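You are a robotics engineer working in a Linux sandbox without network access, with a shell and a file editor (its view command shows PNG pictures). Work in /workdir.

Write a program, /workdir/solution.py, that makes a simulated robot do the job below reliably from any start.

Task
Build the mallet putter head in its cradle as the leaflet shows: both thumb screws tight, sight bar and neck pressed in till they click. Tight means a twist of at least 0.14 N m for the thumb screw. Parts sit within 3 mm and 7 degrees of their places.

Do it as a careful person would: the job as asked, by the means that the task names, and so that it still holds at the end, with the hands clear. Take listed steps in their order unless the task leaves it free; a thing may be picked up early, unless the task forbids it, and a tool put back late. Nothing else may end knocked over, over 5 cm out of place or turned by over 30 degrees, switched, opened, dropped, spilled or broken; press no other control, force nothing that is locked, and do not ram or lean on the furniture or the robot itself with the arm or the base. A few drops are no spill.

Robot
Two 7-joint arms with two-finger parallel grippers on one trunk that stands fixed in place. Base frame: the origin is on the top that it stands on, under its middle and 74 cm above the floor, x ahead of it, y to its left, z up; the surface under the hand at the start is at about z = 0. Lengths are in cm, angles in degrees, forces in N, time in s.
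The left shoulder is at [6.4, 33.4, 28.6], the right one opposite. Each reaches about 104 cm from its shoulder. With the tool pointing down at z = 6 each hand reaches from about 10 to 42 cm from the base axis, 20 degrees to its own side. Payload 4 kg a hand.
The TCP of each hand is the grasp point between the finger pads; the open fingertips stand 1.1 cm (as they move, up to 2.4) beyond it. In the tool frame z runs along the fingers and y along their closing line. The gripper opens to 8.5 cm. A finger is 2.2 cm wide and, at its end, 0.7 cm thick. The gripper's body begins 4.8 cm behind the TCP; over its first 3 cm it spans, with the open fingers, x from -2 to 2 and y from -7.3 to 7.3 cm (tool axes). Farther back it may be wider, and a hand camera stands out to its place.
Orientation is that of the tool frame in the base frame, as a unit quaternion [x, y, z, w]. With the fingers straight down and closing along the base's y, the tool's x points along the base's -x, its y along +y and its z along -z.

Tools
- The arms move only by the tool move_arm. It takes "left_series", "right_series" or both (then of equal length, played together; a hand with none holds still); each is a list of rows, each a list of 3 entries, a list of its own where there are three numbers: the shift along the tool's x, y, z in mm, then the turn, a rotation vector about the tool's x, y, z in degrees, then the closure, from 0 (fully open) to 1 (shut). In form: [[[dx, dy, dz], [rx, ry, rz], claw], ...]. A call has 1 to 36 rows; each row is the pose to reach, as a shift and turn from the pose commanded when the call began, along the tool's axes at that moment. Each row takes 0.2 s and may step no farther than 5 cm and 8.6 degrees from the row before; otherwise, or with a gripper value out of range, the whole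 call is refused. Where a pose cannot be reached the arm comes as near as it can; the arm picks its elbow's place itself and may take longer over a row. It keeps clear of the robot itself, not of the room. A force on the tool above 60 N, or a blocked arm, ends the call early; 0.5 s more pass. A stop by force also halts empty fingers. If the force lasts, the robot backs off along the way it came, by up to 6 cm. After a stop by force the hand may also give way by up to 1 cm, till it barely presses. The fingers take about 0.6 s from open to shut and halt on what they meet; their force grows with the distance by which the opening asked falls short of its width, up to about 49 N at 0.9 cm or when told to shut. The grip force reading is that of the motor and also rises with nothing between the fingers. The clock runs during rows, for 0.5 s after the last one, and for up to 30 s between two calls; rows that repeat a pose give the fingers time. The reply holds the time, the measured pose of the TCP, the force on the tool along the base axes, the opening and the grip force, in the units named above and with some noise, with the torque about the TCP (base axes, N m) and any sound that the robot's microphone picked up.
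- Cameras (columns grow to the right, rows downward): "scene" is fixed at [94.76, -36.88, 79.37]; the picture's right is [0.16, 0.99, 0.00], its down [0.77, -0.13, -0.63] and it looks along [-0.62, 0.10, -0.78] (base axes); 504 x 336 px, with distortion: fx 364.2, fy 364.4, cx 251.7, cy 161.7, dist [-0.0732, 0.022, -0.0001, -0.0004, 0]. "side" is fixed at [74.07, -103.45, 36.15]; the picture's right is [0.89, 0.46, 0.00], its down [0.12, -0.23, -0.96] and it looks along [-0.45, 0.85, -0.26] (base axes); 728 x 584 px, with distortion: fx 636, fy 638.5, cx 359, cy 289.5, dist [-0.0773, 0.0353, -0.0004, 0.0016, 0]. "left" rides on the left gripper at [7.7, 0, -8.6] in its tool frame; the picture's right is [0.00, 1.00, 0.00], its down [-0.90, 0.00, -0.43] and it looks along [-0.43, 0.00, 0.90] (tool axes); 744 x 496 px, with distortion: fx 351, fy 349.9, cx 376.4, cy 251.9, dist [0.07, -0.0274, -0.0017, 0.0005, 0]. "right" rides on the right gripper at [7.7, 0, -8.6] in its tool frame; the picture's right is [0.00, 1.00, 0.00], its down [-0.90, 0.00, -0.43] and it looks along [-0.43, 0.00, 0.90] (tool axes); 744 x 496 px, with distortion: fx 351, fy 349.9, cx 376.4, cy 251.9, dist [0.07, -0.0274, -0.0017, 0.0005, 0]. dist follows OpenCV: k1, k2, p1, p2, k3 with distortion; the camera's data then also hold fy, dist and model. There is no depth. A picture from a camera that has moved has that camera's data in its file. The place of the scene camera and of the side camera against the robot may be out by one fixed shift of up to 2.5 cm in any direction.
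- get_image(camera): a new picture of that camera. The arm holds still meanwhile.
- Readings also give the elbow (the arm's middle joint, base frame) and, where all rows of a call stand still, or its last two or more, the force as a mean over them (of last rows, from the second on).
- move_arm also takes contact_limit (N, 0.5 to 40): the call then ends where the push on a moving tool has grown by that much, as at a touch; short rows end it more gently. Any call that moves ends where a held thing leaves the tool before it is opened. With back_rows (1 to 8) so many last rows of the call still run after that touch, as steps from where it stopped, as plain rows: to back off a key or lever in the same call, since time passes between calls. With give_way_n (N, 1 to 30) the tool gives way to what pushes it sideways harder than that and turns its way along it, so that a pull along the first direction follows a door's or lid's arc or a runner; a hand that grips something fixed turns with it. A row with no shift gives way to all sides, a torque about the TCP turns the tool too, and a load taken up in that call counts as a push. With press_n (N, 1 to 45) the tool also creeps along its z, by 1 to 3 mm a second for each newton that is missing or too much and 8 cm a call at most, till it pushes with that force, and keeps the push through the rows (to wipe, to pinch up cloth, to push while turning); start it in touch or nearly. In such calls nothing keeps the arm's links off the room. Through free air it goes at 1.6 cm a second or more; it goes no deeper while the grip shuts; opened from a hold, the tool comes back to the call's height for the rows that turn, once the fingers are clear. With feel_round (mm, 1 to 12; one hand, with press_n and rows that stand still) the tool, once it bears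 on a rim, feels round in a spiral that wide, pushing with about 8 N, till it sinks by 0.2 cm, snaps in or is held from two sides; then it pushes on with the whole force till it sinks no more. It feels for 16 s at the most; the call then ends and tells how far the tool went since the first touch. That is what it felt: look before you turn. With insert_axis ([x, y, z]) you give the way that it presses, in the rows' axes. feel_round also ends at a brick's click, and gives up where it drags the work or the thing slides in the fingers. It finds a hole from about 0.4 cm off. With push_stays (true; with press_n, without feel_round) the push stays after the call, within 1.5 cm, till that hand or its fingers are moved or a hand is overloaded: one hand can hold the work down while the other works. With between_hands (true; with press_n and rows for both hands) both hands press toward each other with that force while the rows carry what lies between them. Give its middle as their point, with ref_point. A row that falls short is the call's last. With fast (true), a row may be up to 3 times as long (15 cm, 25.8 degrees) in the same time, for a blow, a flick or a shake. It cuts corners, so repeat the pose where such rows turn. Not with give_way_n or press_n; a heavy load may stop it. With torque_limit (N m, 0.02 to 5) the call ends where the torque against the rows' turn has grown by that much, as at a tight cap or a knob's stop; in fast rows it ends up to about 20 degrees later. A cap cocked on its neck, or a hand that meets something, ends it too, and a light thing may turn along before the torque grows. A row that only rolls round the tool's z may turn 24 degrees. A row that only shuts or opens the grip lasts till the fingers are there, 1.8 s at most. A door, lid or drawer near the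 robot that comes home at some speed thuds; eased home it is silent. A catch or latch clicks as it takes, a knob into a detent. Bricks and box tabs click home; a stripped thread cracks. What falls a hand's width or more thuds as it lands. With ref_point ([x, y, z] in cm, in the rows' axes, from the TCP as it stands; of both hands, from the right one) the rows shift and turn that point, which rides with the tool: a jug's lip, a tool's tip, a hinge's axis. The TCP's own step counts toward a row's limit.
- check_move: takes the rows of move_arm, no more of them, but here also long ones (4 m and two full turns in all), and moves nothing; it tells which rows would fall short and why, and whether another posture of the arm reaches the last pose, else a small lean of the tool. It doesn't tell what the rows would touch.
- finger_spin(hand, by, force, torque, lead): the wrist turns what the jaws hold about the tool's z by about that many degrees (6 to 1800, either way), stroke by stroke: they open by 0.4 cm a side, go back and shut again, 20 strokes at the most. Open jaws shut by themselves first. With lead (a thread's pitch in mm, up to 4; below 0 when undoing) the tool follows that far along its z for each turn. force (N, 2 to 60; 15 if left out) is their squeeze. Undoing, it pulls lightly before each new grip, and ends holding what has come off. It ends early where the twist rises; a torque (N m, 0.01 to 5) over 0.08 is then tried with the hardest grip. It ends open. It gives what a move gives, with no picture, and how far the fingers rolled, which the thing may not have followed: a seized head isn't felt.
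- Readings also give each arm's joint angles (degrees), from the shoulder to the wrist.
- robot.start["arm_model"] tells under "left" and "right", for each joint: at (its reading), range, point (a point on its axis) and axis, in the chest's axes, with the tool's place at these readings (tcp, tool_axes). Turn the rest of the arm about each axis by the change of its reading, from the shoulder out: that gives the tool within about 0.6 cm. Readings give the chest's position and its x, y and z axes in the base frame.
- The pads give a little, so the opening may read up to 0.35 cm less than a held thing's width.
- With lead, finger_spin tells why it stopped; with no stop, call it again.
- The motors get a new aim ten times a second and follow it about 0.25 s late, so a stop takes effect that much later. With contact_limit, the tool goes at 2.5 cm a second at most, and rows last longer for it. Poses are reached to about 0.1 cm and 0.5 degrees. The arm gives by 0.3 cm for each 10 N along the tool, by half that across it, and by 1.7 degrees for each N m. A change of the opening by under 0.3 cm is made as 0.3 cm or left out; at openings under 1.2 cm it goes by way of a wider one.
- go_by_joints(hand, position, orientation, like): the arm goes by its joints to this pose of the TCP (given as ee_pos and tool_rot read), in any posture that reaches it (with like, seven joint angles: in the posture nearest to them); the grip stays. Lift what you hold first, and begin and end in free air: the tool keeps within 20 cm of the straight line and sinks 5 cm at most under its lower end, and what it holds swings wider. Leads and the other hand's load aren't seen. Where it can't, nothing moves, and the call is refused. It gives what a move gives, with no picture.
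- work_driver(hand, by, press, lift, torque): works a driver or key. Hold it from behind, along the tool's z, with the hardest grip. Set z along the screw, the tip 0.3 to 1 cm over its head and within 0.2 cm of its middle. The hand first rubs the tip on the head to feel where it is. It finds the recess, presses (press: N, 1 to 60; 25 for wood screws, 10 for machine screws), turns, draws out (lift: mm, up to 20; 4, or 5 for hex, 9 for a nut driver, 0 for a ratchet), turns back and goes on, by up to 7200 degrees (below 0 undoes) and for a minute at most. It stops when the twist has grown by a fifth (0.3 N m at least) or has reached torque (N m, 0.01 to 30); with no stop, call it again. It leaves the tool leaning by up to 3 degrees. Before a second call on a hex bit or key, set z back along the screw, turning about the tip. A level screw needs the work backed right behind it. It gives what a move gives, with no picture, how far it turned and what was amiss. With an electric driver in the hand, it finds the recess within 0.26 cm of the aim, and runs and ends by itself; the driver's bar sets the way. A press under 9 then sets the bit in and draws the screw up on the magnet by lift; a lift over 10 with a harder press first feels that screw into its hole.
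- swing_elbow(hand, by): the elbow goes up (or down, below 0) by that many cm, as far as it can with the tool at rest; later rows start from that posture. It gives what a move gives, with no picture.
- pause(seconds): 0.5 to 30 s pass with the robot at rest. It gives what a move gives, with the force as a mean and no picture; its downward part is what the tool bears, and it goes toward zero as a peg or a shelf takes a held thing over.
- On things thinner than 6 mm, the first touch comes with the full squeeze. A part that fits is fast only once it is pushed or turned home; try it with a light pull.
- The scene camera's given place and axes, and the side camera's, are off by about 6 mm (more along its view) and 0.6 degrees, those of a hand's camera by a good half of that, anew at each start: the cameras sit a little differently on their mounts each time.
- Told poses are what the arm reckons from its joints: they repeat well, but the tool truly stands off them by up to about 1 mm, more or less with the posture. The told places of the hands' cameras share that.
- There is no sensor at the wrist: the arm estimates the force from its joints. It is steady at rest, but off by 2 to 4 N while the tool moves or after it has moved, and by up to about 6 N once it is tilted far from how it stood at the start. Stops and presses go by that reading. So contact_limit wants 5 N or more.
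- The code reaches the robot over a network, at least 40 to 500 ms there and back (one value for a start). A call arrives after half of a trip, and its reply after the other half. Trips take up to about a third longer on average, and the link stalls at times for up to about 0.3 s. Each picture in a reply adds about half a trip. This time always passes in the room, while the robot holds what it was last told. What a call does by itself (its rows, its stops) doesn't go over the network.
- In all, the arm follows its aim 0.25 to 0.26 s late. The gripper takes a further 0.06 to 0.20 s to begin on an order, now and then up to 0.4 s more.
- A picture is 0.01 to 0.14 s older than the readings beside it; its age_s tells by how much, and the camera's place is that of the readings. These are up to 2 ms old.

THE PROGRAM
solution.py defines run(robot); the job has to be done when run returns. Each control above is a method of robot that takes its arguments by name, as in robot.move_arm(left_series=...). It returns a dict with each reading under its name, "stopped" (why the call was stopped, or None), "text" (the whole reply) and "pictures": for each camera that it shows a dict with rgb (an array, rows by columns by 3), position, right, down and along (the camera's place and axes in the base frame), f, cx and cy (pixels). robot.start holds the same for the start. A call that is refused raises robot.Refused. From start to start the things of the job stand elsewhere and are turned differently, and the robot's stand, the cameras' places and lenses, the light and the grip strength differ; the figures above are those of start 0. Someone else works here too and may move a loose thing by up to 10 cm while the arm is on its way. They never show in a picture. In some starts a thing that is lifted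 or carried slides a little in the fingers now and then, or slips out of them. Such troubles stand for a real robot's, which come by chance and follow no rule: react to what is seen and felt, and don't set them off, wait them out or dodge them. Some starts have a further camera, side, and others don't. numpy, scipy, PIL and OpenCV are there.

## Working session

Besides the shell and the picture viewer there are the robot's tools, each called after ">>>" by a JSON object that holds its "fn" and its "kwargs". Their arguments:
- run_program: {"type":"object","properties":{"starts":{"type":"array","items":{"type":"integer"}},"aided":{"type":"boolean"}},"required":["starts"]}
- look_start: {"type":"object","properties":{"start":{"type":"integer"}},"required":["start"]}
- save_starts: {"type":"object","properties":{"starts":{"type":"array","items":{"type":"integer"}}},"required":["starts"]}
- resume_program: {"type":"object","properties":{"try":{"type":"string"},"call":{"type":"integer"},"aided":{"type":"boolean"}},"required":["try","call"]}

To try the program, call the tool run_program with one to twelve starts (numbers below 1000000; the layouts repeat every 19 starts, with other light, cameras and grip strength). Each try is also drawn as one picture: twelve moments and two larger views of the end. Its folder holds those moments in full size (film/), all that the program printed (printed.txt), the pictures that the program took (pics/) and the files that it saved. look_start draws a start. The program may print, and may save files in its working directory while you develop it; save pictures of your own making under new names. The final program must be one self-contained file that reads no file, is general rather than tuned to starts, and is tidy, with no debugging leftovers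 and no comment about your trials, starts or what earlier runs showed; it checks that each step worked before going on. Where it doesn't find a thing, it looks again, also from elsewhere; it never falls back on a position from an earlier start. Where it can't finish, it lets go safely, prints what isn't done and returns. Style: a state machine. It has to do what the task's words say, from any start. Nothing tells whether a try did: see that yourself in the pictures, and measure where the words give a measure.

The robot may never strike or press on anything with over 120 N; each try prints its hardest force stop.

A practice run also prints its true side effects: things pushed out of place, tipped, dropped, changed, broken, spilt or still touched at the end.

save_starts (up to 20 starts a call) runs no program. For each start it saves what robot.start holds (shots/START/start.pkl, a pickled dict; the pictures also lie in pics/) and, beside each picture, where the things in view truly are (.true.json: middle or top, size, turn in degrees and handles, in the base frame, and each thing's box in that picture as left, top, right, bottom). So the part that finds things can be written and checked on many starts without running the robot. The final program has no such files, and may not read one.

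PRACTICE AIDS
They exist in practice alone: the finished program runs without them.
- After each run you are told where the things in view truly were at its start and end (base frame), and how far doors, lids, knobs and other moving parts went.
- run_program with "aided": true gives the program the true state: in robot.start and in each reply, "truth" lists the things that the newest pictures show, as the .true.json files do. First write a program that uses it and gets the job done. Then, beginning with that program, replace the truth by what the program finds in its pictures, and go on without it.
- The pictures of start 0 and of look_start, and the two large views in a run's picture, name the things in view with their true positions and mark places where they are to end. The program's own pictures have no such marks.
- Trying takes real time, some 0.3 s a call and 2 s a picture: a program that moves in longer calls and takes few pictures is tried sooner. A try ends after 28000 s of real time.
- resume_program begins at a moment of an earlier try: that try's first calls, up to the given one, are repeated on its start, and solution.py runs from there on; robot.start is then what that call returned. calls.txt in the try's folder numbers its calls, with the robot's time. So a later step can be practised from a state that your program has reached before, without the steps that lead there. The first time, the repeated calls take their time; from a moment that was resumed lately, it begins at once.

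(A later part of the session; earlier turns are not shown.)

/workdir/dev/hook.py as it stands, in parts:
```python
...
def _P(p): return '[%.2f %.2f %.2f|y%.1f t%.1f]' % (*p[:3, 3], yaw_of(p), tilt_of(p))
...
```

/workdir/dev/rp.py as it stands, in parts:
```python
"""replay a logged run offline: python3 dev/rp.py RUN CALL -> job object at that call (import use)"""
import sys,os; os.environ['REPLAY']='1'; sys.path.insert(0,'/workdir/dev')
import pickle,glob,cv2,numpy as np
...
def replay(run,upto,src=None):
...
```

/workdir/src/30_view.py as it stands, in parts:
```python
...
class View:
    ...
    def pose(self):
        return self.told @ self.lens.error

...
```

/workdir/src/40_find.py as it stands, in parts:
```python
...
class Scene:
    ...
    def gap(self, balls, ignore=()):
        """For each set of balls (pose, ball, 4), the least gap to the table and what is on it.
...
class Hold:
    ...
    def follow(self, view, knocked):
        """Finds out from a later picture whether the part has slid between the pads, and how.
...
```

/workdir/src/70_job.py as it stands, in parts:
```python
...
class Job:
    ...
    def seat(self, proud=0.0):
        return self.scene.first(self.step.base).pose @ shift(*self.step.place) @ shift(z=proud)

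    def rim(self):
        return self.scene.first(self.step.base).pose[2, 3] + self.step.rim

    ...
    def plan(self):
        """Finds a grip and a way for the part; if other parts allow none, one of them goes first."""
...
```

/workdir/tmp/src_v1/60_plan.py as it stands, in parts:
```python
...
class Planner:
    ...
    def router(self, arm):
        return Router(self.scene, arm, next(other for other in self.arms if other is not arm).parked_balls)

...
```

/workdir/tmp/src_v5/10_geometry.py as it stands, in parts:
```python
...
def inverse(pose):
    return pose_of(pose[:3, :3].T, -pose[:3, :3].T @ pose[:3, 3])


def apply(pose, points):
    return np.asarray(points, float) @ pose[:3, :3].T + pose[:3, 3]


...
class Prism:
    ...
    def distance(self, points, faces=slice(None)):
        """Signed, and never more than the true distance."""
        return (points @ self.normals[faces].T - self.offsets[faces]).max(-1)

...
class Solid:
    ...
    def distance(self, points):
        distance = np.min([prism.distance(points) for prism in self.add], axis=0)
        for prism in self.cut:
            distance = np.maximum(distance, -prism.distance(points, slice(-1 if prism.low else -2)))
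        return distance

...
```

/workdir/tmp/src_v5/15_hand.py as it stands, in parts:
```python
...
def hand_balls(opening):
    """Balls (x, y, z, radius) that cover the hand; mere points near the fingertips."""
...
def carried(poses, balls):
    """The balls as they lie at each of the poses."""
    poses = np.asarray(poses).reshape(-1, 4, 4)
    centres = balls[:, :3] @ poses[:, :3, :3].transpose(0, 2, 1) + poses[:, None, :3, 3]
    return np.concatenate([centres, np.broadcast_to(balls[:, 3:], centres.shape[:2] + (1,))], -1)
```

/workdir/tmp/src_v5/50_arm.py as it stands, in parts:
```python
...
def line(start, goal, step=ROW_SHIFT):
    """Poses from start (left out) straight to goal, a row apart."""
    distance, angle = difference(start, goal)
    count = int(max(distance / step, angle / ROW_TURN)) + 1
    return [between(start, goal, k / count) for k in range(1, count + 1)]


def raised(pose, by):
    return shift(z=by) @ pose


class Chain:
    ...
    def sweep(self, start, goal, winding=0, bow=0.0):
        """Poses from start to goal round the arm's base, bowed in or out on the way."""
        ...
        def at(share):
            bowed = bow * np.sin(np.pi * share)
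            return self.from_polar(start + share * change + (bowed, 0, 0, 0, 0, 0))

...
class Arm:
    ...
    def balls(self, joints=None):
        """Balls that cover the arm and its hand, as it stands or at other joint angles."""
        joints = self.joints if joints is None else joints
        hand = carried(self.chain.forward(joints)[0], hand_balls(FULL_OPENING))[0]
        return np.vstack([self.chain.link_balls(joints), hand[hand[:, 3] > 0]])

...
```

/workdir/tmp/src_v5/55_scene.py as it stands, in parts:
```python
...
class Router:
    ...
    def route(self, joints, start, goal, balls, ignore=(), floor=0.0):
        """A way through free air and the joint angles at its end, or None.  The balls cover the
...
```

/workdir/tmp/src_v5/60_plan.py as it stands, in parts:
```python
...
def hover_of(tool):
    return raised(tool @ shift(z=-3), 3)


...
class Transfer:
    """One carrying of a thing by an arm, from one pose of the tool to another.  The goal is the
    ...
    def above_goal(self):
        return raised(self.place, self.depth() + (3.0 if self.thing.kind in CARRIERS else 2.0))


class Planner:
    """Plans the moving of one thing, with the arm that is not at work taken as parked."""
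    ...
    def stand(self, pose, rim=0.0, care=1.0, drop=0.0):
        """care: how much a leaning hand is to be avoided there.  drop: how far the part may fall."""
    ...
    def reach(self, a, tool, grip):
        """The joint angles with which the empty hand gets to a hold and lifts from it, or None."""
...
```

```bash
cd /workdir; cat src/55_scene.py; cat src/20_models.py src/15_hand.py
```

```text
# ------------------------------------------------------------------------------------------------
# Keeping clear of things
# ------------------------------------------------------------------------------------------------

def ball_gap(balls, others):
    """The least gap between balls (pose, ball, 4) and others (the same, or one set for all)."""
    others = others.reshape((-1,) + others.shape[-2:])
    squares = ((balls[..., :3] ** 2).sum(-1)[:, :, None] + (others[..., :3] ** 2).sum(-1)[:, None]
               - 2 * balls[..., :3] @ others[..., :3].transpose(0, 2, 1))
    gaps = np.sqrt(np.maximum(squares, 0)) - balls[:, :, None, 3] - others[:, None, :, 3]
    return gaps.min((1, 2))


class Router:
    """Finds ways for an arm while the other one stands still."""

    def __init__(self, scene, arm, other_balls):
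        self.scene, self.chain, self.other_balls = scene, arm.chain, other_balls

    def gaps(self, track, poses, balls, ignore):
        """At each pose, the gap round the hand (given as balls) and the gap round the arm."""
        hand = carried(poses, balls)
        links = np.array([self.chain.link_balls(joints) for joints in track])
        arm = np.min([self.scene.gap(links[:, 7:], ignore),
                      ball_gap(np.concatenate([hand, links[:, 6:]], 1), self.other_balls) - 0.5,
                      ball_gap(hand, links[:, :13])], axis=0)
        return self.scene.gap(hand, ignore), arm

    def straight(self, joints, poses, ignore=()):
        """The joint angles at the end of a short way close to the work, or None."""
        track = self.chain.follow(joints, poses)
        if track is None or self.gaps(track, poses, HAND_BALLS, ignore)[1].min() < 0:
            return None
        return track[-1]

    def route(self, joints, start, goal, balls, ignore=(), floor=0.0):
        """A way through free air and the joint angles at its end, or None.  The balls cover the
        hand and its load; between the ends they keep above the floor."""
        lows = [(lambda at: (at[0, :, 2] - at[0, :, 3]).min())(carried(pose, balls))
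                for pose in (start, goal)]
        roll = self.chain.to_polar(goal)[5] - self.chain.to_polar(start)[5]
        windings = [0] if abs(roll) < 100 else [0, -360 * np.sign(roll)]
        shapes = ((0, 0), (5, 0), (0, -10), (11, 0), (5, 8), (11, -14), (31, 0), (31, -15))
        for (height, bow), winding in itertools.product(shapes, windings):
            top, end = (raised(pose, max(max(height, floor) - low, 0))
                        for pose, low in zip((start, goal), lows))
            poses = line(start, top) + self.chain.sweep(top, end, winding, bow) + line(end, goal)
            poses = [b for a, b in zip([start] + poses, poses) if not np.allclose(a, b)] or [goal]
            hand = self.scene.gap(carried([start] + poses, balls), ignore)
            if hand[1:].min() < min(1.0, hand[0] - 0.1, max(hand[-1] - 0.1, 0.2)):
                continue
            track = self.chain.follow(joints, poses)
            if track is not None:
                arm = self.gaps([joints] + track, [start] + poses, balls, ignore)[1]
                if arm[1:].min() >= min(0.0, arm[0] - 0.1) and arm[-1] >= 0:
                    return poses, track[-1]
        return None


# ------------------------------------------------------------------------------------------------
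# The things of the job
# ------------------------------------------------------------------------------------------------

class Pinch:
    """Where the pads may meet a part.  point: the middle between the two patches that they may
    touch; patch: half its width and height; axis: that of the part along which the jaws shut;
    width: that of the part there."""

    def __init__(self, point, patch, axis, width, cost=0.0):
        facing = {"x": turn(z=90), "y": turn(), "z": turn(x=90)}[axis]
        self.frame, self.patch = shift(*point) @ facing, patch
        self.width, self.cost = width, cost


class Kind:
    """A sort of thing.  colour: of the faces that point up.  rests: how it can lie on a flat top,
    the usual way first; it may be put down in the first few (stands).  spins: the turns that
    leave it looking the same.  sink: how deep the fingers set it into its seat."""

    def __init__(self, name, solid, colour, rests=(np.eye(4),), spins=(0,), pinches=(), sink=0.0,
                 stands=1):
        self.name, self.solid, self.colour = name, solid, colour
        self.pinches, self.sink, self.stands = pinches, sink, stands
        self.spins = np.array([turn(z=spin) for spin in spins])
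        self.round, self.grey = len(spins) > 4, colour in ("steel", "white")
        self.rests = []
        for rest in rests:
            corners, centre = apply(rest, solid.corners), apply(rest, solid.centre)
            self.rests.append(shift(-centre[0], -centre[1], -corners[:, 2].min()) @ rest)
        points = solid.edges()[0][:, 0]
        points = points[np.unique(np.round(points / 0.6), axis=0, return_index=True)[1]]
        self.balls = np.c_[points, np.zeros(len(points))]
        self.size = np.ptp(apply(self.rests[0], solid.corners), axis=0)

    def yaws(self, rest, step):
        """The turns worth telling apart when it lies like this."""
        if abs(rest[2, 2]) < 0.99:
            return range(0, 360, step)
        return [0] if self.round else range(0, 360 // len(self.spins), step)

    def alike(self, pose, model):
        """Of the poses that look like the pose, the one that is turned most like the model."""
        if self.round:
            turned = swung(model, 2, pose[:3, 2])
            return pose_of(turned[:3, :3], pose[:3, 3])
        return min(pose @ self.spins, key=lambda other: difference(other, model)[1])

    def mismatch(self, pose, model):
        """Distance and angle between two poses, as far as they show."""
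        middle = shift(*self.solid.centre)
        return difference(self.alike(pose, model) @ middle, model @ middle)


FRONT_POCKETS = ((-4.1, -1.8), (4.1, -1.8))
REAR_POCKETS = ((-3.1, 2.8), (3.1, 2.8))
SCREW_HOLES = ((-3.3, 0.5), (3.3, 0.5))
SOCKET = (4.0, -3.7)
BLOCK_SOCKET = (4.5, 3.9)
BLOCK_SLOT = (-5.0, 4.05)
BLOCK_HOLES = ((-6.0, -4.15), (-1.0, -4.15))
ALL_ROUND = range(0, 360, 15)


def keyed_square(half, x=0.0, y=0.0):
    return np.array([(1, -1), (1, 1), (-0.35, 1), (-1, 0.35), (-1, -1)]) * half + (x, y)


def weight_kind(name, colour):
    return Kind(name, Solid([rod(0.9, 0, 1.35), rod(0.61, 1.35, 2.15)], step=0.18), colour,
                (np.eye(4), turn(y=90), turn(y=180)), ALL_ROUND,
                [Pinch((0, 0, 1.8), (0.05, 0.35), "y", 1.22),
                 Pinch((0, 0, 0.9), (0.05, 0.45), "y", 1.8),
                 Pinch((0, 0, 1.075), (0.4, 0.4), "z", 2.15, 1.0)], sink=1.4, stands=2)


CRADLE = Kind("cradle", Solid(
    [box(-7.19, 7.19, -6.68, 6.68, 0, 1.6, 0.8), box(-9.33, 9.33, -1.66, 0.67, 0, 0.45)]
    + [rod(0.46, 0.45, 0.8, x, -0.45) for x in (-8.43, 8.43)],
    [Prism(dee(5.7, -5.2, -1.3, 5.2, 2.8), 0.8, 1.6)]), "black")
CRADLE_RIM = [(x, y, 1.6) for t in np.linspace(-6, 6, 9) for x, y in ((t, 6), (t, -6), (6.5, t), (-6.5, t))]

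LEAFLET = Kind("leaflet", Solid(
    [Prism([(-9.65, 0), (9.65, 0), (4.2, 26.5)], -21, 21, turn(y=90) @ turn(z=90))], step=1.0), "white")

BLOCK = Kind("parts block", Solid(
    [box(-9.5, 9.5, -6.5, 6.5, 0, 1.4, 0.3)],
    [box(-0.57, 0.57, -0.57, 0.57, 0.2, 1.4, frame=shift(*BLOCK_SOCKET)),
     box(-2.78, 2.78, -0.29, 0.29, 0.2, 1.4, frame=shift(*BLOCK_SLOT))]
    + [rod(0.33, 0.2, 1.4, *place) for place in BLOCK_HOLES]), "wood")

REST = Kind("crown rest", Solid(
    [box(-6.2, 6.2, 3.1, 4.1, 0, 1), box(-6.2, 6.2, -4.1, -3.1, 0, 1), box(-0.5, 0.5, -3.5, 3.5, 0, 0.6)]),
    "wood", spins=(0, 180))

BODY = Kind("mallet body", Solid(
    [Prism(dee(5.6, -4.42, -1.3, 5.1, 2.8), 0, 1.8), box(-5.6, 5.6, -5.1, -4.42, 0, 2.6, 0.2)],
    [box(-2.77, 2.77, -4.95, -4.39, 0.4, 2.6), box(-2.42, 2.42, -5.1, -4.95, 0.4, 2.6),
     box(-2.3, 2.3, -6, -3.5, 1.82, 3),
     box(-1.2, 1.2, -1.9, 2.7, 0.4, 1.8, 0.3), Prism(keyed_square(0.55, *SOCKET), 0.4, 1.8)]
    + [rod(0.95, 0.4, 1.8, *place) for place in FRONT_POCKETS + REAR_POCKETS]
    + [rod(0.325, 0.5, 1.8, *place) for place in SCREW_HOLES]), "steel",
    pinches=[Pinch((x, -0.2, 1.2), (1, 0.6), "x", 4.4) for x in (-3.4, 3.4)], sink=0.8)

CROWN = Kind("crown plate", Solid(
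    [Prism(dee(5.6, -4.32, -1.3, 5.08, 2.8), 0, 0.8)],
    [box(-1.51, 1.51, -2.21, 3.01, 0, 0.8, 0.15), box(3.41, 4.6, -4.4, -3.1, 0, 0.8)]
    + [rod(0.75, 0, 0.8, *place) for place in FRONT_POCKETS + REAR_POCKETS]
    + [rod(0.38, 0, 0.8, *place) for place in SCREW_HOLES]), "blue",
    pinches=[Pinch((x, -0.5, 0.45), (1, 0.35), "x", 4.09) for x in (-3.555, 3.555)]
    + [Pinch((0, 4.045, 0.45), (1, 0.35), "y", 2.07, 1.0)])

INSERT = Kind("face insert", Solid(
    [Prism([(2.7, 2.2), (-2.7, 2.2), *rectangle(-2.7, 2.7, 0, 2.2, 0.12)[8:]], -0.24, 0.24, turn(x=90))],
    step=0.1), "white", (np.eye(4), turn(x=90)), (0, 180),
    [Pinch((0, 0, 1.8), (1, 0.4), "y", 0.48), Pinch((0, 0, 1.7), (0.24, 0.5), "x", 5.4, 1.0)], sink=1.4)

BRASS = weight_kind("brass weight", "brass")

RED = weight_kind("red weight", "red")

SCREW = Kind("thumb screw", Solid([rod(0.3, 0, 1.1), rod(0.99, 1.1, 2.05)], step=0.18), "steel",
             (np.eye(4), turn(y=90), turn(y=180), turn(y=57.5)), ALL_ROUND,
             [Pinch((0, 0, 1.6), (0.05, 0.45), "y", 2.0), Pinch((0, 0, 0.55), (0.05, 0.5), "y", 0.6, 0.3)],
             sink=0.8, stands=2)

BAR = Kind("sight bar", Solid([box(-1.45, 1.45, -2.55, 2.55, 0, 1, 0.1)],
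                              [box(-0.1, 0.1, -2.42, 2.42, 0.97, 1)], step=0.18), "white",
           (np.eye(4), turn(y=90), turn(y=180)), (0, 180),
           [Pinch((0, 0, 0.6), (1, 0.4), "x", 2.9), Pinch((0, 0, 0.6), (1, 0.4), "y", 5.1)],
           sink=0.4, stands=2)

HOSEL = shift(-0.09, -1.31, 5.0) @ turn(y=20)
NECK = Kind("putter neck", Solid(
    [Prism(keyed_square(0.5), 0, 1.8), box(-0.66, 0.66, -0.67, 0.67, 1.8, 4.8),
     box(-0.66, 0.66, -1.97, 0.67, 4.23, 5.21), rod(0.6, 0, 3.1, frame=HOSEL)],
    [rod(0.46, 3.07, 3.1, frame=HOSEL)], step=0.18), "steel",
    (turn(y=-90), turn(x=-90), turn(y=81)),
    pinches=[Pinch((0, -0.65, 4.7), (0.64, 0.5), "y", 2.7),
             Pinch((0, 0, 4.5), (0.6, 0.7), "x", 1.4, 1.0),
             Pinch((0, 0, 2.9), (0.6, 1.0), "y", 1.4, 0.7),
             Pinch((0.64, -1.31, 7.0), (0.1, 0.8), "y", 1.22, 2.0)], sink=1.8)

STOCK = {CRADLE: 1, BLOCK: 1, BODY: 1, CROWN: 1, REST: 1, BRASS: 2, RED: 2, BAR: 1, NECK: 1, SCREW: 2,
         INSERT: 1}
CARRIERS = [CRADLE, BLOCK, BODY, CROWN, REST]
LIKELY, CLEAR, SURE = 0.42, 0.57, 0.66
FIRM = (0.5, 0.5, 0.02, 0.02, 0.02, 12)
SHAKY = (0.3, 0.3, 0.03, 6, 6, 8)
LOOSE = (0.5, 0.5, 0.5, 8, 8, 12)

POLE = Solid([rod(4.9, 0, 8), box(-12, 7.5, -3.3, 3.3, 7.5, 11.5),
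              rod(2.4, 0, 120, frame=shift(0.5, 0, 10) @ turn(y=-16))])


class Thing:
    """matches: how well the points on its edges agreed with the pictures; colour: how well that did.
    scale: their pixels to the cm.  spread: how freely it was fitted; FIRM where it lies flat on
    something, SHAKY in a hole, and LOOSE otherwise.  footing: how far it seemed to float or be sunk."""

    def __init__(self, kind, pose, spread=FIRM):
        self.kind, self.solid, self.pose, self.spread = kind, kind.solid, pose, spread
        self.matches, self.colour, self.scale, self.footing = np.zeros(1), 0.0, 0.0, 0.0
        self.seated = self.held = False

    def adopt(self, reading):
        self.pose, self.spread = reading.pose, reading.spread
        self.matches, self.colour, self.scale = reading.matches, reading.colour, reading.scale

    @property
    def centre(self):
        return apply(self.pose, self.solid.centre)

    @property
    def edges(self):
        return self.matches.mean()

    @property
    def score(self):
        return np.sqrt(self.edges * max(self.colour, 0.0))

    @property
    def usual(self):
        """Whether it lies the usual way up."""
        return angle_between(self.pose[2, :3], self.kind.rests[0][2, :3]) < 35

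    @property
    def merit(self):
        """For choosing between readings of one picture: how many edges it explains, how well edges
        and colour agree, and doubts about its footing and unusual ways of lying seen from afar."""
        doubt = 0.5 * np.clip(self.footing - 0.12, 0, 0.25) + (0 if self.usual else 0.6 / max(self.scale, 1))
        return np.log(np.maximum([len(self.matches), self.edges, self.colour], 0.05)) @ (0.35, 0.45, 0.25) - doubt

    def gap(self, other):
        """How far it is from another thing; below zero where they cut into each other."""
        return min(a.solid.distance(apply(inverse(a.pose) @ b.pose, points)).min()
                   for a, b in ((self, other), (other, self))
                   for points in [np.vstack([b.solid.centre, b.solid.edges()[0][:, 0]])])

    def overlaps(self, other, margin=-0.2):
        return self.gap(other) < margin


# ------------------------------------------------------------------------------------------------
# The hand, in the tool frame
# ------------------------------------------------------------------------------------------------

FULL_OPENING = 8.5
WRIST = 31.0
DOWN = turn(y=180)
MOUNT = pose_of(np.array([[0, -0.9021, -0.4315], [1, 0, 0], [0, -0.4315, 0.9021]]), (7.66, 0, -8.63))
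HAND_BALLS = np.array([(0, 0, -8.8, 4.1), (0, 0, -12, 4.2), (0, 0, -16, 4.3), (0, 0, -20, 4.5),
                       (0, 0, -24, 4.5), (0, 0, -28, 4.8), (0, 0, -WRIST, 5.2),
                       (0, 2.6, -6.8, 2.2), (0, -2.6, -6.8, 2.2), (0, 0, -6.8, 2.2),
                       (-4.3, 0, -9.7, 2.3), (-4.3, 0, -11.4, 2.3), (8.2, 0, -10.2, 2.6),
                       (5.6, 3, -15.7, 2.6), (5.6, -3, -15.7, 2.6), (5.6, 0, -15.7, 2.6)])


def tip_reach(opening):
    """How far the fingertips stand beyond the TCP."""
    return np.sqrt(5.75 ** 2 - (opening / 2 - 0.55) ** 2) - 3.3


def lean_of(tools):
    """How far tools lean from straight down."""
    return np.degrees(np.arccos(np.clip(-tools[..., 2, 2], -1, 1)))


def finger_prisms(opening):
    """Pad, its backing, knuckle, inner and outer link of both fingers."""
    y, z = opening / 2, tip_reach(opening)
    outlines = (([(y, z - 3.75), (y + 0.7, z - 3.75), (y + 0.7, z), (y, z)], 1.1),
                ([(y + 0.7, z - 3.8), (y + 1.4, z - 3.8), (y + 1.35, z - 0.65), (y + 0.7, z - 0.6)], 0.8),
                ([(y + 0.1, z - 5.4), (y + 3.2, z - 5.6), (y + 3.1, z - 4.4), (y + 1.4, z - 3.7),
                  (y + 0.1, z - 3.7)], 1.4),
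                ([(0.6, -7.6), (1.6, -8.4), (y + 1.3, z - 4.9), (y + 0.1, z - 4.1)], 1.95),
                ([(0.4 * y + 3.4, z - 10.6), (0.4 * y + 5.4, z - 10.6), (y + 3.2, z - 5.0),
                  (y + 1.9, z - 5.0)], 1.4))
    return [Prism(outline, -half, half, turn(z=side) @ turn(y=90) @ turn(z=90))
            for side in (0, 180) for outline, half in outlines]


def open_pads():
    """The pads of the open hand as its camera sees them: rubber on a plate, with round corners."""
    y, z = FULL_OPENING / 2, tip_reach(FULL_OPENING)
    outline = np.vstack([[(1.1, 3.73 - z), (-1.1, 3.73 - z)], rectangle(-1.1, 1.1, -z, 3, 0.51)[8:]])
    return Solid([Prism(outline, y + inner, y + outer, turn(z=side) @ turn(x=-90))
                  for side in (0, 180) for inner, outer in ((0, 0.105), (0.125, 0.655))])


PADS = open_pads()


@functools.lru_cache(maxsize=None)
def hand_balls(opening):
    """Balls (x, y, z, radius) that cover the hand; mere points near the fingertips."""
    y, z = opening / 2, tip_reach(opening)
    balls = [(x, y + out, z - back, 0) for x in np.linspace(-1.1, 1.1, 5)
             for out, back in ((0, 0), (0.7, 0), (0, 0.7), (0, 1.5), (0, 2.6), (0, 3.7))]
    balls += [(x, y + 0.7, z - back, 0) for x in (-1.1, 1.1) for back in (0.7, 1.5, 2.6)]
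    balls += [(x, y + 1.35, z - back, 0) for x in (-0.75, 0, 0.75) for back in (0.65, 1.5, 2.6)]
    balls += [(x, y + out, z - 4.8, 1.0) for x in (-0.8, 0.8) for out in (1.0, 2.3)]
    balls += [(0, y + 2.2, z - 6.3, 1.5), (0, 0.6 * y + 3.5, z - 8.6, 1.7)]
    balls = np.array(balls)
    return np.vstack([HAND_BALLS, balls, balls * (1, -1, 1, 1)])


def carried(poses, balls):
    """The balls as they lie at each of the poses."""
    poses = np.asarray(poses).reshape(-1, 4, 4)
    centres = balls[:, :3] @ poses[:, :3, :3].transpose(0, 2, 1) + poses[:, None, :3, 3]
    return np.concatenate([centres, np.broadcast_to(balls[:, 3:], centres.shape[:2] + (1,))], -1)
```

View /workdir/runs/014_start70/film.png

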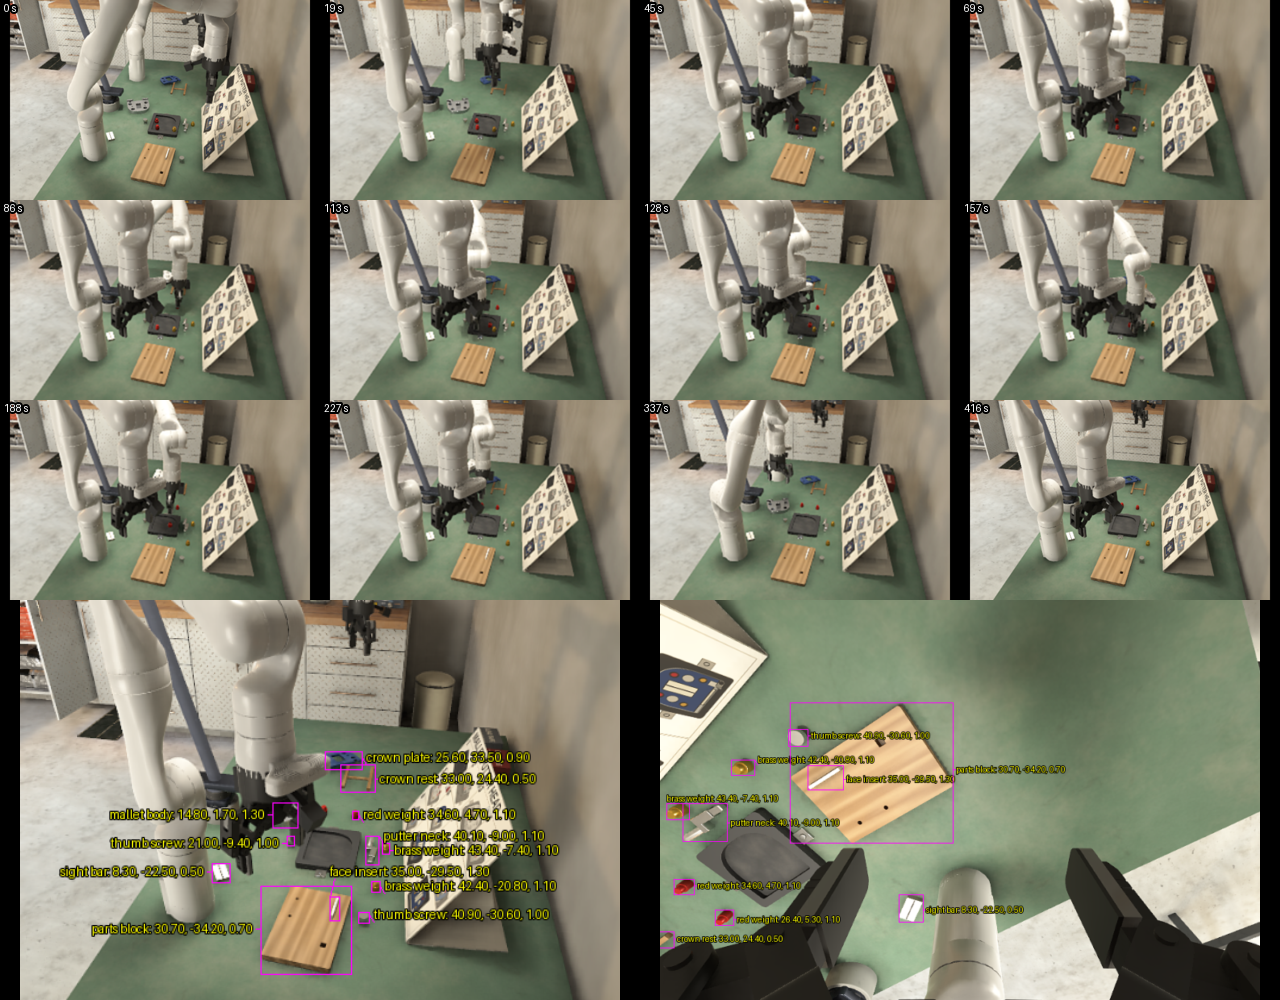

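```bash
cd /workdir; export OMP_NUM_THREADS=1 OPENBLAS_NUM_THREADS=1; cat > dev/r2.py <<'E'
import sys; sys.path.insert(0,'/workdir/dev')
from rp import *
G,job=replay('014_start70',140)
globals().update({k:v for k,v in G.items() if not k.startswith('__')})
sc=job.scene; rig=job.rig
for t in sc.things: print(t.kind.name,_P(t.pose),t.seated)
p=Planner(sc,rig.arms,job.part,[])
s=p.stand(job.part.pose); e=p.stand(job.seat(),job.rim(),2.0)
print(len(p.grips))
for g,gr in enumerate(p.grips):
    print(g,_P(gr.pose),np.round(s.costs[:,0,g],1),np.round(e.costs[:,0,g],1), np.round(sc.gap(carried(s.tools[0,g],hand_balls(gr.width+.8)),p.ignore),2))
print(p.plan(job.seat(),job.rim()))
E
python3 dev/r2.py 2>&1 | tail -60; grep -n "class Scene" -A75 src/30_view.py src/40_find.py | head -120
```

```text
5 [-3.40 -1.23 3.39|y90.0 t150.0] [inf 1.8] [1.9 2.7] [0.98]
6 [-3.40 -0.82 2.87|y-90.0 t150.0] [inf 0.9] [inf inf] [0.47]
7 [-3.40 -0.82 2.87|y90.0 t150.0] [inf 1.8] [inf inf] [0.47]
8 [-3.40 -0.77 3.33|y-90.0 t165.0] [inf 0.4] [0.7 0.7] [0.99]
9 [-3.40 -0.77 3.33|y90.0 t165.0] [inf 1.1] [0.7 0.7] [0.99]
10 [-3.40 -0.53 2.83|y-90.0 t165.0] [inf 0.4] [inf inf] [0.48]
11 [-3.40 -0.53 2.83|y90.0 t165.0] [inf 1.1] [inf inf] [0.48]
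12 [-3.40 -0.20 3.16|y-90.0 t180.0] [1.2 0. ] [0.  0.2] [1.03]
13 [-3.40 -0.20 3.16|y90.0 t180.0] [0.  0.5] [0. 0.] [1.03]
14 [-3.40 -0.20 2.66|y-90.0 t180.0] [1.2 0. ] [inf inf] [0.53]
15 [-3.40 -0.20 2.66|y90.0 t180.0] [0.  0.5] [inf inf] [0.53]
16 [-3.40 0.37 3.33|y-90.0 t165.0] [1.6 0.4] [0.8 1.3] [0.99]
17 [-3.40 0.37 3.33|y90.0 t165.0] [0.4 0.5] [0.7 0.7] [0.99]
18 [-3.40 0.13 2.83|y-90.0 t165.0] [1.6 0.4] [inf inf] [0.48]
19 [-3.40 0.13 2.83|y90.0 t165.0] [0.4 0.5] [inf inf] [0.48]
20 [-3.40 0.42 2.87|y-90.0 t150.0] [2.1 1.8] [inf inf] [0.47]
21 [-3.40 0.42 2.87|y90.0 t150.0] [0.9 1.8] [inf inf] [0.47]
22 [-3.40 0.83 3.39|y-90.0 t150.0] [2.1 1.8] [2.2 2.6] [0.98]
23 [-3.40 0.83 3.39|y90.0 t150.0] [0.9 1.8] [1.9 1.9] [0.98]
24 [-3.40 1.15 3.26|y-90.0 t135.0] [2.9 inf] [4.  4.3] [0.96]
25 [-3.40 1.15 3.26|y90.0 t135.0] [inf inf] [3.5 3.5] [-0.03]
26 [-3.40 0.80 2.76|y-90.0 t135.0] [2.9 3.2] [inf inf] [0.46]
27 [-3.40 0.80 2.76|y90.0 t135.0] [inf inf] [inf inf] [-0.53]
28 [-3.40 0.85 2.50|y-90.0 t120.0] [inf inf] [inf inf] [-0.78]
29 [-3.40 0.85 2.50|y90.0 t120.0] [inf inf] [inf inf] [-2.16]
30 [-3.40 1.27 2.97|y-90.0 t120.0] [inf inf] [inf inf] [-0.31]
31 [-3.40 1.27 2.97|y90.0 t120.0] [inf inf] [inf inf] [-1.81]
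32 [3.40 -1.55 3.26|y-90.0 t135.0] [inf inf] [3.5 inf] [-0.77]
33 [3.40 -1.55 3.26|y90.0 t135.0] [inf inf] [3.5 inf] [-0.77]
34 [3.40 -1.20 2.76|y-90.0 t135.0] [inf inf] [inf inf] [-1.1]
35 [3.40 -1.20 2.76|y90.0 t135.0] [inf inf] [inf inf] [-1.1]
36 [3.40 -1.23 3.39|y-90.0 t150.0] [inf inf] [1.9 inf] [-2.33]
37 [3.40 -1.23 3.39|y90.0 t150.0] [inf inf] [1.9 inf] [-2.33]
38 [3.40 -0.82 2.87|y-90.0 t150.0] [inf inf] [inf inf] [-2.71]
39 [3.40 -0.82 2.87|y90.0 t150.0] [inf inf] [inf inf] [-2.71]
40 [3.40 -0.77 3.33|y-90.0 t165.0] [inf inf] [0.7 2.1] [-3.35]
41 [3.40 -0.77 3.33|y90.0 t165.0] [inf inf] [0.7 2. ] [-3.35]
42 [3.40 -0.53 2.83|y-90.0 t165.0] [inf inf] [inf inf] [-3.26]
43 [3.40 -0.53 2.83|y90.0 t165.0] [inf inf] [inf inf] [-3.26]
44 [3.40 -0.20 3.16|y-90.0 t180.0] [inf inf] [0.  0.5] [-2.53]
45 [3.40 -0.20 3.16|y90.0 t180.0] [inf inf] [0. 0.] [-2.53]
46 [3.40 -0.20 2.66|y-90.0 t180.0] [inf inf] [inf inf] [-2.53]
47 [3.40 -0.20 2.66|y90.0 t180.0] [inf inf] [inf inf] [-2.53]
48 [3.40 0.37 3.33|y-90.0 t165.0] [inf inf] [0.7 1.5] [-1.71]
49 [3.40 0.37 3.33|y90.0 t165.0] [inf inf] [0.7 0.7] [-1.71]
50 [3.40 0.13 2.83|y-90.0 t165.0] [inf inf] [inf inf] [-1.8]
51 [3.40 0.13 2.83|y90.0 t165.0] [inf inf] [inf inf] [-1.8]
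52 [3.40 0.42 2.87|y-90.0 t150.0] [inf inf] [inf inf] [-0.63]
53 [3.40 0.42 2.87|y90.0 t150.0] [inf inf] [inf inf] [-0.63]
54 [3.40 0.83 3.39|y-90.0 t150.0] [inf inf] [2.1 2.8] [-0.93]
55 [3.40 0.83 3.39|y90.0 t150.0] [inf inf] [1.9 1.9] [-0.93]
56 [3.40 1.15 3.26|y-90.0 t135.0] [inf inf] [4.2 4.5] [0.18]
57 [3.40 1.15 3.26|y90.0 t135.0] [inf inf] [3.8 3.5] [0.18]
58 [3.40 0.80 2.76|y-90.0 t135.0] [ 4. inf] [inf inf] [0.16]
59 [3.40 0.80 2.76|y90.0 t135.0] [2.8 inf] [inf inf] [0.16]
60 [3.40 0.85 2.50|y-90.0 t120.0] [4.5 inf] [inf inf] [0.45]
61 [3.40 0.85 2.50|y90.0 t120.0] [inf inf] [inf inf] [-2.16]
62 [3.40 1.27 2.97|y-90.0 t120.0] [4.6 inf] [inf inf] [0.92]
63 [3.40 1.27 2.97|y90.0 t120.0] [inf inf] [inf inf] [-1.69]
[]
src/40_find.py:32:class Scene:
src/40_find.py-33-    """The things on the table, as far as they are known.  phantoms: those that were not there
src/40_find.py-34-    when they were looked at again.  bases: where the arms stand on it.  margin: how far to keep
src/40_find.py-35-    from tall things."""
src/40_find.py-36-
src/40_find.py-37-    def __init__(self):
src/40_find.py-38-        self.things, self.phantoms, self.bases, self.margin = [], [], [], WIDE_MARGIN
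src/40_find.py-39-        self.table = np.zeros(TABLE.shape[:2], bool)
src/40_find.py-40-        self.mat = np.zeros(TABLE.shape[:2], np.float32)
src/40_find.py-41-
src/40_find.py-42-    def all(self, kind):
src/40_find.py-43-        return [thing for thing in self.things if thing.kind is kind]
src/40_find.py-44-
src/40_find.py-45-    def first(self, kind):
src/40_find.py-46-        return next(iter(self.all(kind)), None)
src/40_find.py-47-
src/40_find.py-48-    def missing(self):
src/40_find.py-49-        return [kind for kind, count in STOCK.items() if len(self.all(kind)) < count]
src/40_find.py-50-
src/40_find.py-51-    def wanted(self, kind):
src/40_find.py-52-        """How many of the kind are still to be seen clearly."""
src/40_find.py-53-        return STOCK[kind] - sum(thing.seated or thing.score > CLEAR for thing in self.all(kind))
src/40_find.py-54-
src/40_find.py-55-    def loose(self):
src/40_find.py-56-        return [thing for thing in self.things if thing.kind.pinches and not thing.seated]
src/40_find.py-57-
src/40_find.py-58-    def refutes(self, reading):
src/40_find.py-59-        """Whether a dim reading is no better than one there that has proved false."""
src/40_find.py-60-        return any(phantom.kind is reading.kind and np.linalg.norm(phantom.centre - reading.centre) < 2
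src/40_find.py-61-                   and reading.score < CLEAR and reading.scale < 1.1 * phantom.scale
src/40_find.py-62-                   for phantom in self.phantoms)
src/40_find.py-63-
src/40_find.py-64-    def around(self, thing, reach):
src/40_find.py-65-        return [other for other in self.things if other is not thing and other.kind is not LEAFLET
src/40_find.py-66-                and np.linalg.norm(other.centre - thing.centre)
src/40_find.py-67-                < other.solid.radius + thing.solid.radius + reach]
src/40_find.py-68-
src/40_find.py-69-    def depth(self, points):
src/40_find.py-70-        """How far points are behind the cradle, towards the wall."""
src/40_find.py-71-        cradle = self.first(CRADLE)
src/40_find.py-72-        return apply(inverse(cradle.pose), points)[..., 1] if cradle else np.zeros(points.shape[:-1])
src/40_find.py-73-
src/40_find.py-74-    def height(self, places, kind):
src/40_find.py-75-        """How high the things that could carry one of this kind stand at the places (x, y)."""
src/40_find.py-76-        heights = np.zeros(places.shape[:-1])
src/40_find.py-77-        carriers = CARRIERS[:CARRIERS.index(kind) if kind in CARRIERS else None]
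src/40_find.py-78-        for thing in self.things:
src/40_find.py-79-            if thing.seated or thing.kind in carriers and not thing.held:
src/40_find.py-80-                near = np.linalg.norm(places - thing.centre[:2], axis=-1) < thing.solid.radius
src/40_find.py-81-                if near.any():
src/40_find.py-82-                    back = inverse(thing.pose)
src/40_find.py-83-                    starts = apply(back, lifted(places[near], 20.0))
src/40_find.py-84-                    drop = thing.solid.hit(starts, np.tile(-back[:3, 2], (len(starts), 1)))
src/40_find.py-85-                    heights[near] = np.maximum(heights[near], 20 - drop)
src/40_find.py-86-        return heights
src/40_find.py-87-
src/40_find.py-88-    def gap(self, balls, ignore=()):
src/40_find.py-89-        """For each set of balls (pose, ball, 4), the least gap to the table and what is on it.
src/40_find.py-90-        Gaps over 2 count as 2.  The wall behind the leaflet counts as well."""
src/40_find.py-91-        centres, radii = balls[..., :3].reshape(-1, 3), balls[..., 3].reshape(-1)
src/40_find.py-92-        gaps = np.minimum(centres[:, 2] - radii, 2.0)
src/40_find.py-93-        solids = [(thing.solid, thing.pose, self.margin * (thing.kind is LEAFLET))
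src/40_find.py-94-                  for thing in self.things if thing not in ignore]
src/40_find.py-95-        for solid, pose, margin in solids + [(POLE, np.eye(4), self.margin / 2)]:
src/40_find.py-96-            corners = apply(pose, solid.corners)
src/40_find.py-97-            near = np.flatnonzero(centres[:, 2] - radii < corners[:, 2].max() + 2 + margin)
src/40_find.py-98-            for axis in (0, 1):
src/40_find.py-99-                reach = radii[near] + 2 + margin
src/40_find.py-100-                near = near[(centres[near, axis] + reach > corners[:, axis].min())
src/40_find.py-101-                            & (centres[near, axis] - reach < corners[:, axis].max())]
src/40_find.py-102-            if len(near):
src/40_find.py-103-                distance = solid.distance(apply(inverse(pose), centres[near]))
src/40_find.py-104-                gaps[near] = np.minimum(gaps[near], distance - radii[near] - margin)
src/40_find.py-105-        gaps = np.minimum(gaps, WORK_DEPTH - self.depth(centres) - radii)
src/40_find.py-106-        return gaps.reshape(balls.shape[:2]).min(1)
src/40_find.py-107-
```

```bash
cd /workdir; export OMP_NUM_THREADS=1 OPENBLAS_NUM_THREADS=1; cat > dev/r2.py <<'E'
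import sys; sys.path.insert(0,'/workdir/dev')
from rp import *
G,job=replay('014_start70',140)
globals().update({k:v for k,v in G.items() if not k.startswith('__')})
sc=job.scene; rig=job.rig
for t in sc.things: print(t.kind.name,_P(t.pose),t.seated)
p=Planner(sc,rig.arms,job.part,[])
s=p.stand(job.part.pose); e=p.stand(job.seat(),job.rim(),2.0)
for a,arm in enumerate(rig.arms):
  print(arm.side,np.round(arm.joints),_P(arm.tool),arm.parked,_P(arm.parking))
  for g in (8,9,12,13,16,17,22,23):
   for nm,st in (('pick',s),('seat',e)):
    if np.isinf(st.costs[a,0,g]): continue
    tool=st.tools[0,g]; grip=p.grips[g]; router=p.routers[a]; ajar=hand_balls(grip.width+.8)
    entry=line(hover_of(tool),tool,1.0); balls=carried(entry,ajar)
    own=p.thing.solid.distance(apply(grip.pose@inverse(tool),balls[...,:3]))-balls[...,3]
    way=router.route(arm.joints,arm.tool,hover_of(tool),ajar,p.ignore,5)
    print(a,g,nm,'gap',np.round(sc.gap(balls,p.ignore).min(),2),'own',np.round(own.min(),2),'way',way and np.round(way[1]), 'reach',p.reach(a,tool,grip) is not None)
E
python3 dev/r2.py 2>&1 | tail -80
```

```text
2 setbacks: the jaws shut to 0.00 cm, which is not the red weight | the red weight is not where it was seen 
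 mallet body into the cradle: no grip found for the mallet body
cradle [30.55 -10.05 -0.06|y-90.0 t0.0] True
leaflet [57.49 -12.28 -0.00|y-86.3 t0.0] False
parts block [30.66 -34.15 -0.02|y-93.6 t0.0] False
mallet body [14.78 1.69 -0.06|y-158.8 t0.0] False
crown plate [26.00 32.97 0.53|y33.2 t6.8] False
crown rest [32.83 24.38 0.00|y90.1 t0.0] False
face insert [34.97 -29.39 0.19|y-93.6 t0.0] False
sight bar [8.38 -22.53 0.00|y32.2 t0.0] False
thumb screw [40.92 -30.56 0.00|y-1.5 t0.0] False
putter neck [40.35 -13.04 0.65|y79.1 t90.0] False
brass weight [43.44 -7.36 -0.00|y-2.4 t0.0] False
thumb screw [21.00 -9.38 -0.00|y-2.9 t0.0] False
red weight [34.53 4.66 -0.00|y12.4 t0.0] False
brass weight [42.25 -20.90 0.00|y-149.8 t0.0] False
red weight [26.23 5.32 -0.00|y-6.0 t0.0] False
left [ 61.  16. -19. 121.   7.  44.  95.] [13.18 1.57 15.79|y-179.7 t179.8] False [28.92 49.05 31.00|y35.0 t180.0]
0 8 seat gap 0.25 own 0.4 way [ 65.  32.  -5. 108.  29.  38.  88.] reach True
0 9 seat gap 0.25 own 0.4 way [ 94.  36.  36. 109. -12.  34. -55.] reach True
0 12 pick gap 1.03 own 0.4 way [ 106.   30.   51.  128.  -38.   39. -138.] reach True
0 12 seat gap 0.29 own 0.4 way [ 49.  36. -14.  99.  12.  46. 111.] reach True
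0 13 pick gap 1.03 own 0.4 way [ 76.  23.  10. 127.  -8.  30.   9.] reach True
0 13 seat gap 0.29 own 0.4 way [ 77.  37.  28. 100. -22.  48. -38.] reach True
0 16 pick gap 0.99 own 0.4 way [ 104.   42.   54.  112.  -33.   62. -144.] reach True
0 16 seat gap 0.25 own 0.4 way [ 38.  43. -19.  88.   1.  59. 126.] reach True
0 17 pick gap 0.99 own 0.4 way [ 76.  32.  11. 111.  -6.  52.   7.] reach True
0 17 seat gap 0.25 own 0.4 way [ 64.  43.  24.  89. -29.  65. -28.] reach True
0 22 pick gap 0.98 own 0.4 way [ 100.   54.   55.   96.  -32.   82. -145.] reach True
0 22 seat gap 0.24 own 0.4 way [ 32.  53. -22.  75.  -5.  75. 134.] reach True
0 23 pick gap 0.98 own 0.4 way [76. 44. 12. 94. -7. 73.  8.] reach True
0 23 seat gap 0.24 own 0.4 way [ 54.  52.  21.  76. -34.  83. -24.] reach True
right [-40.  -3.  -4. 109.  -0.  74.   1.] [29.00 -49.01 30.92|y-34.8 t179.9] True [28.92 -49.07 31.00|y-35.0 t180.0]
1 8 pick gap 0.99 own 0.4 way [ 52.  45. -43. 101.  38.  65.  -2.] reach True
1 8 seat gap 0.25 own 0.4 way [ 28.  29. -43. 129.  60.  39.  63.] reach True
1 9 pick gap 0.99 own 0.4 way [  66.   38.  -20.  102.   23.   58. -167.] reach False
1 9 seat gap 0.25 own 0.4 way [  40.   24.  -25.  130.   51.   31. -108.] reach True
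1 12 pick gap 1.03 own 0.4 way [ 42.  36. -42. 115.  36.  42.   5.] reach True
1 12 seat gap 0.29 own 0.4 way [ 13.  34. -47. 119.  37.  43.  95.] reach True
1 13 pick gap 1.03 own 0.4 way [  56.   30.  -22.  116.   18.   37. -158.] reach True
1 13 seat gap 0.29 own 0.4 way [ 27.  28. -27. 119.  21.  37. -68.] reach True
1 16 pick gap 0.99 own 0.4 way [ 32.  30. -38. 128.  23.  19.  25.] reach True
1 16 seat gap 0.25 own 0.4 way [  6.  44. -51. 106.  26.  56. 113.] reach True
1 17 pick gap 0.99 own 0.4 way [  42.   26.  -25.  128.   -1.   17. -131.] reach True
1 17 seat gap 0.25 own 0.4 way [ 19.  36. -27. 107.   7.  52. -48.] reach True
1 22 pick gap 0.98 own 0.4 way [ 11.  37. -48. 138. -11.   0.  73.] reach True
1 22 seat gap 0.24 own 0.4 way [  3.  55. -52.  93.  20.  71. 122.] reach True
1 23 pick gap 0.98 own 0.4 way [ 12.  36. -47. 138. -41.   1. -77.] reach True
1 23 seat gap 0.24 own 0.4 way [ 16.  46. -26.  94.  -0.  68. -38.] reach True
```

```bash
cd /workdir; export OMP_NUM_THREADS=1 OPENBLAS_NUM_THREADS=1; grep -n "MARGIN =" src/*.py; grep -n "MARGIN," src/40_find.py; cat > dev/r2.py <<'E'
import sys; sys.path.insert(0,'/workdir/dev')
from rp import *
G,job=replay('014_start70',140)
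globals().update({k:v for k,v in G.items() if not k.startswith('__')})
sc=job.scene; rig=job.rig
p=Planner(sc,rig.arms,job.part,[])
s=p.stand(job.part.pose); e=p.stand(job.seat(),job.rim(),2.0)
for a,g in ((0,13),(1,12)):
    arm=rig.arms[a]; tr=Transfer(arm,job.part,p.grips[g],s.tools[0,g],e.tools[0,g],e.pose,e.rim)
    j=p.reach(a,tr.pick,tr.grip); balls=tr.balls(); start=raised(tr.pick,3); goal=tr.above_goal()
    for h in (5,11):
        lows = [(lambda at: (at[0, :, 2] - at[0, :, 3]).min())(carried(pose, balls)) for pose in (start, goal)]
        top, end = (raised(pose, max(h - low, 0)) for pose, low in zip((start, goal), lows))
        for bow in (0,8):
            poses=[start]+line(start,top)+arm.chain.sweep(top,end,0,bow)+line(end,goal)
            print(a,h,bow,np.round(sc.gap(carried(poses,balls),p.ignore),1), arm.chain.follow(j,poses) is not None)
E
python3 dev/r2.py 2>&1 | tail -12; grep -n "no way with" -B22 runs/014_start64/trace.txt | cut -c1-220 | head -90
```

```text
src/40_find.py:8:WIDE_MARGIN, NARROW_MARGIN = 1.5, 0.3
src/60_plan.py:7:FINGER_MARGIN = 0.12
8:WIDE_MARGIN, NARROW_MARGIN = 1.5, 0.3
2 setbacks: the jaws shut to 0.00 cm, which is not the red weight | the red weight is not where it was seen 
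 mallet body into the cradle: no grip found for the mallet body
0 5 0 [1.8 0.4 1.3 2.  2.  2.  2.  2.  2.  2.  2.  2.  2. ] True
0 5 8 [1.8 0.4 2.  2.  2.  2.  2.  2.  2.  2.  2.  2.  2. ] True
0 11 0 [1.8 0.3 0.3 1.3 2.  2.  2.  2.  2.  2.  2.  2.  2.  2.  2. ] True
0 11 8 [1.8 0.3 0.3 2.  2.  2.  2.  2.  2.  2.  2.  2.  2.  2.  2. ] True
1 5 0 [1.8 0.4 1.7 2.  2.  2.  2.  2.  2.  2.  2.  2.  2. ] True
1 5 8 [1.8 0.4 2.  2.  2.  2.  2.  2.  2.  2.  2.  2.  2. ] True
1 11 0 [1.8 0.3 0.3 1.7 2.  2.  2.  2.  2.  2.  2.  2.  2.  2.  2. ] True
1 11 8 [1.8 0.3 0.3 2.  2.  2.  2.  2.  2.  2.  2.  2.  2.  2.  2. ] True
379-   bears 0.68
380->> Done: left thumb screw in and tight
381-CHOOSE t=764
382-LOCATE t=764
383-   #428 pic
384-    thumb screw [13.48 -34.58 -0.00|y-1.3 t0.0] 0.80/0.80 s17 
385-PLAN t=778
386-    left w2.0 seat=True cost 6.3 n1 pick [ 64. -70.   4. -30.  -5.  99.] place [ 62. -58.   6. -26. -14. 119.] [31.17 -33.29 2.59|y-119.0 t0.0]
387-APPROACH t=778
388-   #432 check left hand would fall short: row 1 (row 1: the arm would meet the robot's body; short by 3.8 cm and 0.0 degrees; no clear posture reaches the last pose from here)
389->> right thumb screw in and tight: the hand cannot get to the thumb screw like this
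390-PLAN t=787
391-    left w2.0 seat=True cost 6.8 n1 pick [ 72. -71.   4. -28.  10.  70.] place [ 62. -58.   6. -26. -14. 119.] [31.17 -33.29 2.59|y-119.0 t0.0]
392-APPROACH t=787
393-   #438 pic
394-PICK t=796
395-   #439 move_arm {'contact_limit': 15} z5.52 F [-0.9, 0.5, 0.2] o 3.96  
396-   #440 move_arm {'contact_limit': 10} z3.59 F [0.3, 0.4, 0.8] o 3.96  
397-   #445 pic
398-   fit fit thumb screw 0.65 (-0.00 +0.00 +0.00|+0.1 +0.4 -0.1)
399-CARRY t=809
400-   #447 check left hand would fall short: row 1 (row 1: the arm would meet the robot's body; short by 3.7 cm and 0.0 degrees; another posture of the arm reaches the last pose)
401:>> right thumb screw in and tight: no way with the thumb screw like this
402-PUT_BACK t=809
403-CARRY t=809
404-   #448 check left hand would fall short: row 1, 2, 3 (row 1: the arm would meet the robot's body; short by 3.7 cm and 0.0 degrees; no clear posture reaches the last pose from here)
405:>> right thumb screw in and tight: no way with the thumb screw like this
--
420-    face insert [25.91 -30.10 1.09|y-89.1 t0.0] 0.85/0.28 s16 
421-    brass weight [28.72 -25.96 1.08|y-89.1 t0.0] 0.69/0.86 s16 
422-    brass weight [28.84 -34.16 1.09|y-89.1 t0.0] 0.72/0.82 s16 
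423-    red weight [33.33 -26.89 1.08|y-89.1 t0.0] 0.80/0.91 s15 
424-    red weight [33.43 -33.09 1.09|y-89.1 t0.0] 0.51/0.84 s17 
425-    crown plate [30.54 -30.01 2.48|y-88.8 t0.1] 0.67/0.89 s16 
426-    thumb screw [31.03 -26.72 2.18|y-89.1 t0.0] 0.81/0.72 s16 
427-CHOOSE t=825
428-LOCATE t=825
429-   #458 pic
430-    thumb screw [13.56 -34.57 -0.00|y-0.7 t0.0] 0.77/0.64 s18 
431-PLAN t=833
432-    right w2.0 seat=True cost 8.0 n1 pick [ 30. -26.   3.   4.  45.  -5.] place [ 47. -14.   6.  12.  44. -15.] [31.13 -33.32 2.49|y150.9 t0.0]
433-APPROACH t=833
434-   #464 pic
435-PICK t=844
436-   #465 move_arm {'contact_limit': 15} z5.22 F [2.7, 2.0, -0.1] o 4.01  
437-   #466 move_arm {'contact_limit': 10} z3.44 F [2.2, 2.5, -0.6] o 4.01  
438-   #471 pic
439-   fit fit thumb screw 0.56 (-0.02 -0.01 +0.00|+0.1 +0.5 -0.1)
440-CARRY t=856
441-   #473 check right hand would fall short: row 1, 2 (row 1: the arm would meet the robot's body; short by 2.1 cm and 0.0 degrees; another posture of the arm reaches the last pose)
442:>> right thumb screw in and tight: no way with the thumb screw like this
443-PUT_BACK t=856
444-CARRY t=856
445-   #474 check right hand would fall short: row 1, 2, 3, 4 (row 1: the arm would meet the robot's body; short by 2.1 cm and 0.0 degrees; another posture of the arm reaches the last pose)
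446:>> right thumb screw in and tight: no way with the thumb screw like this
```

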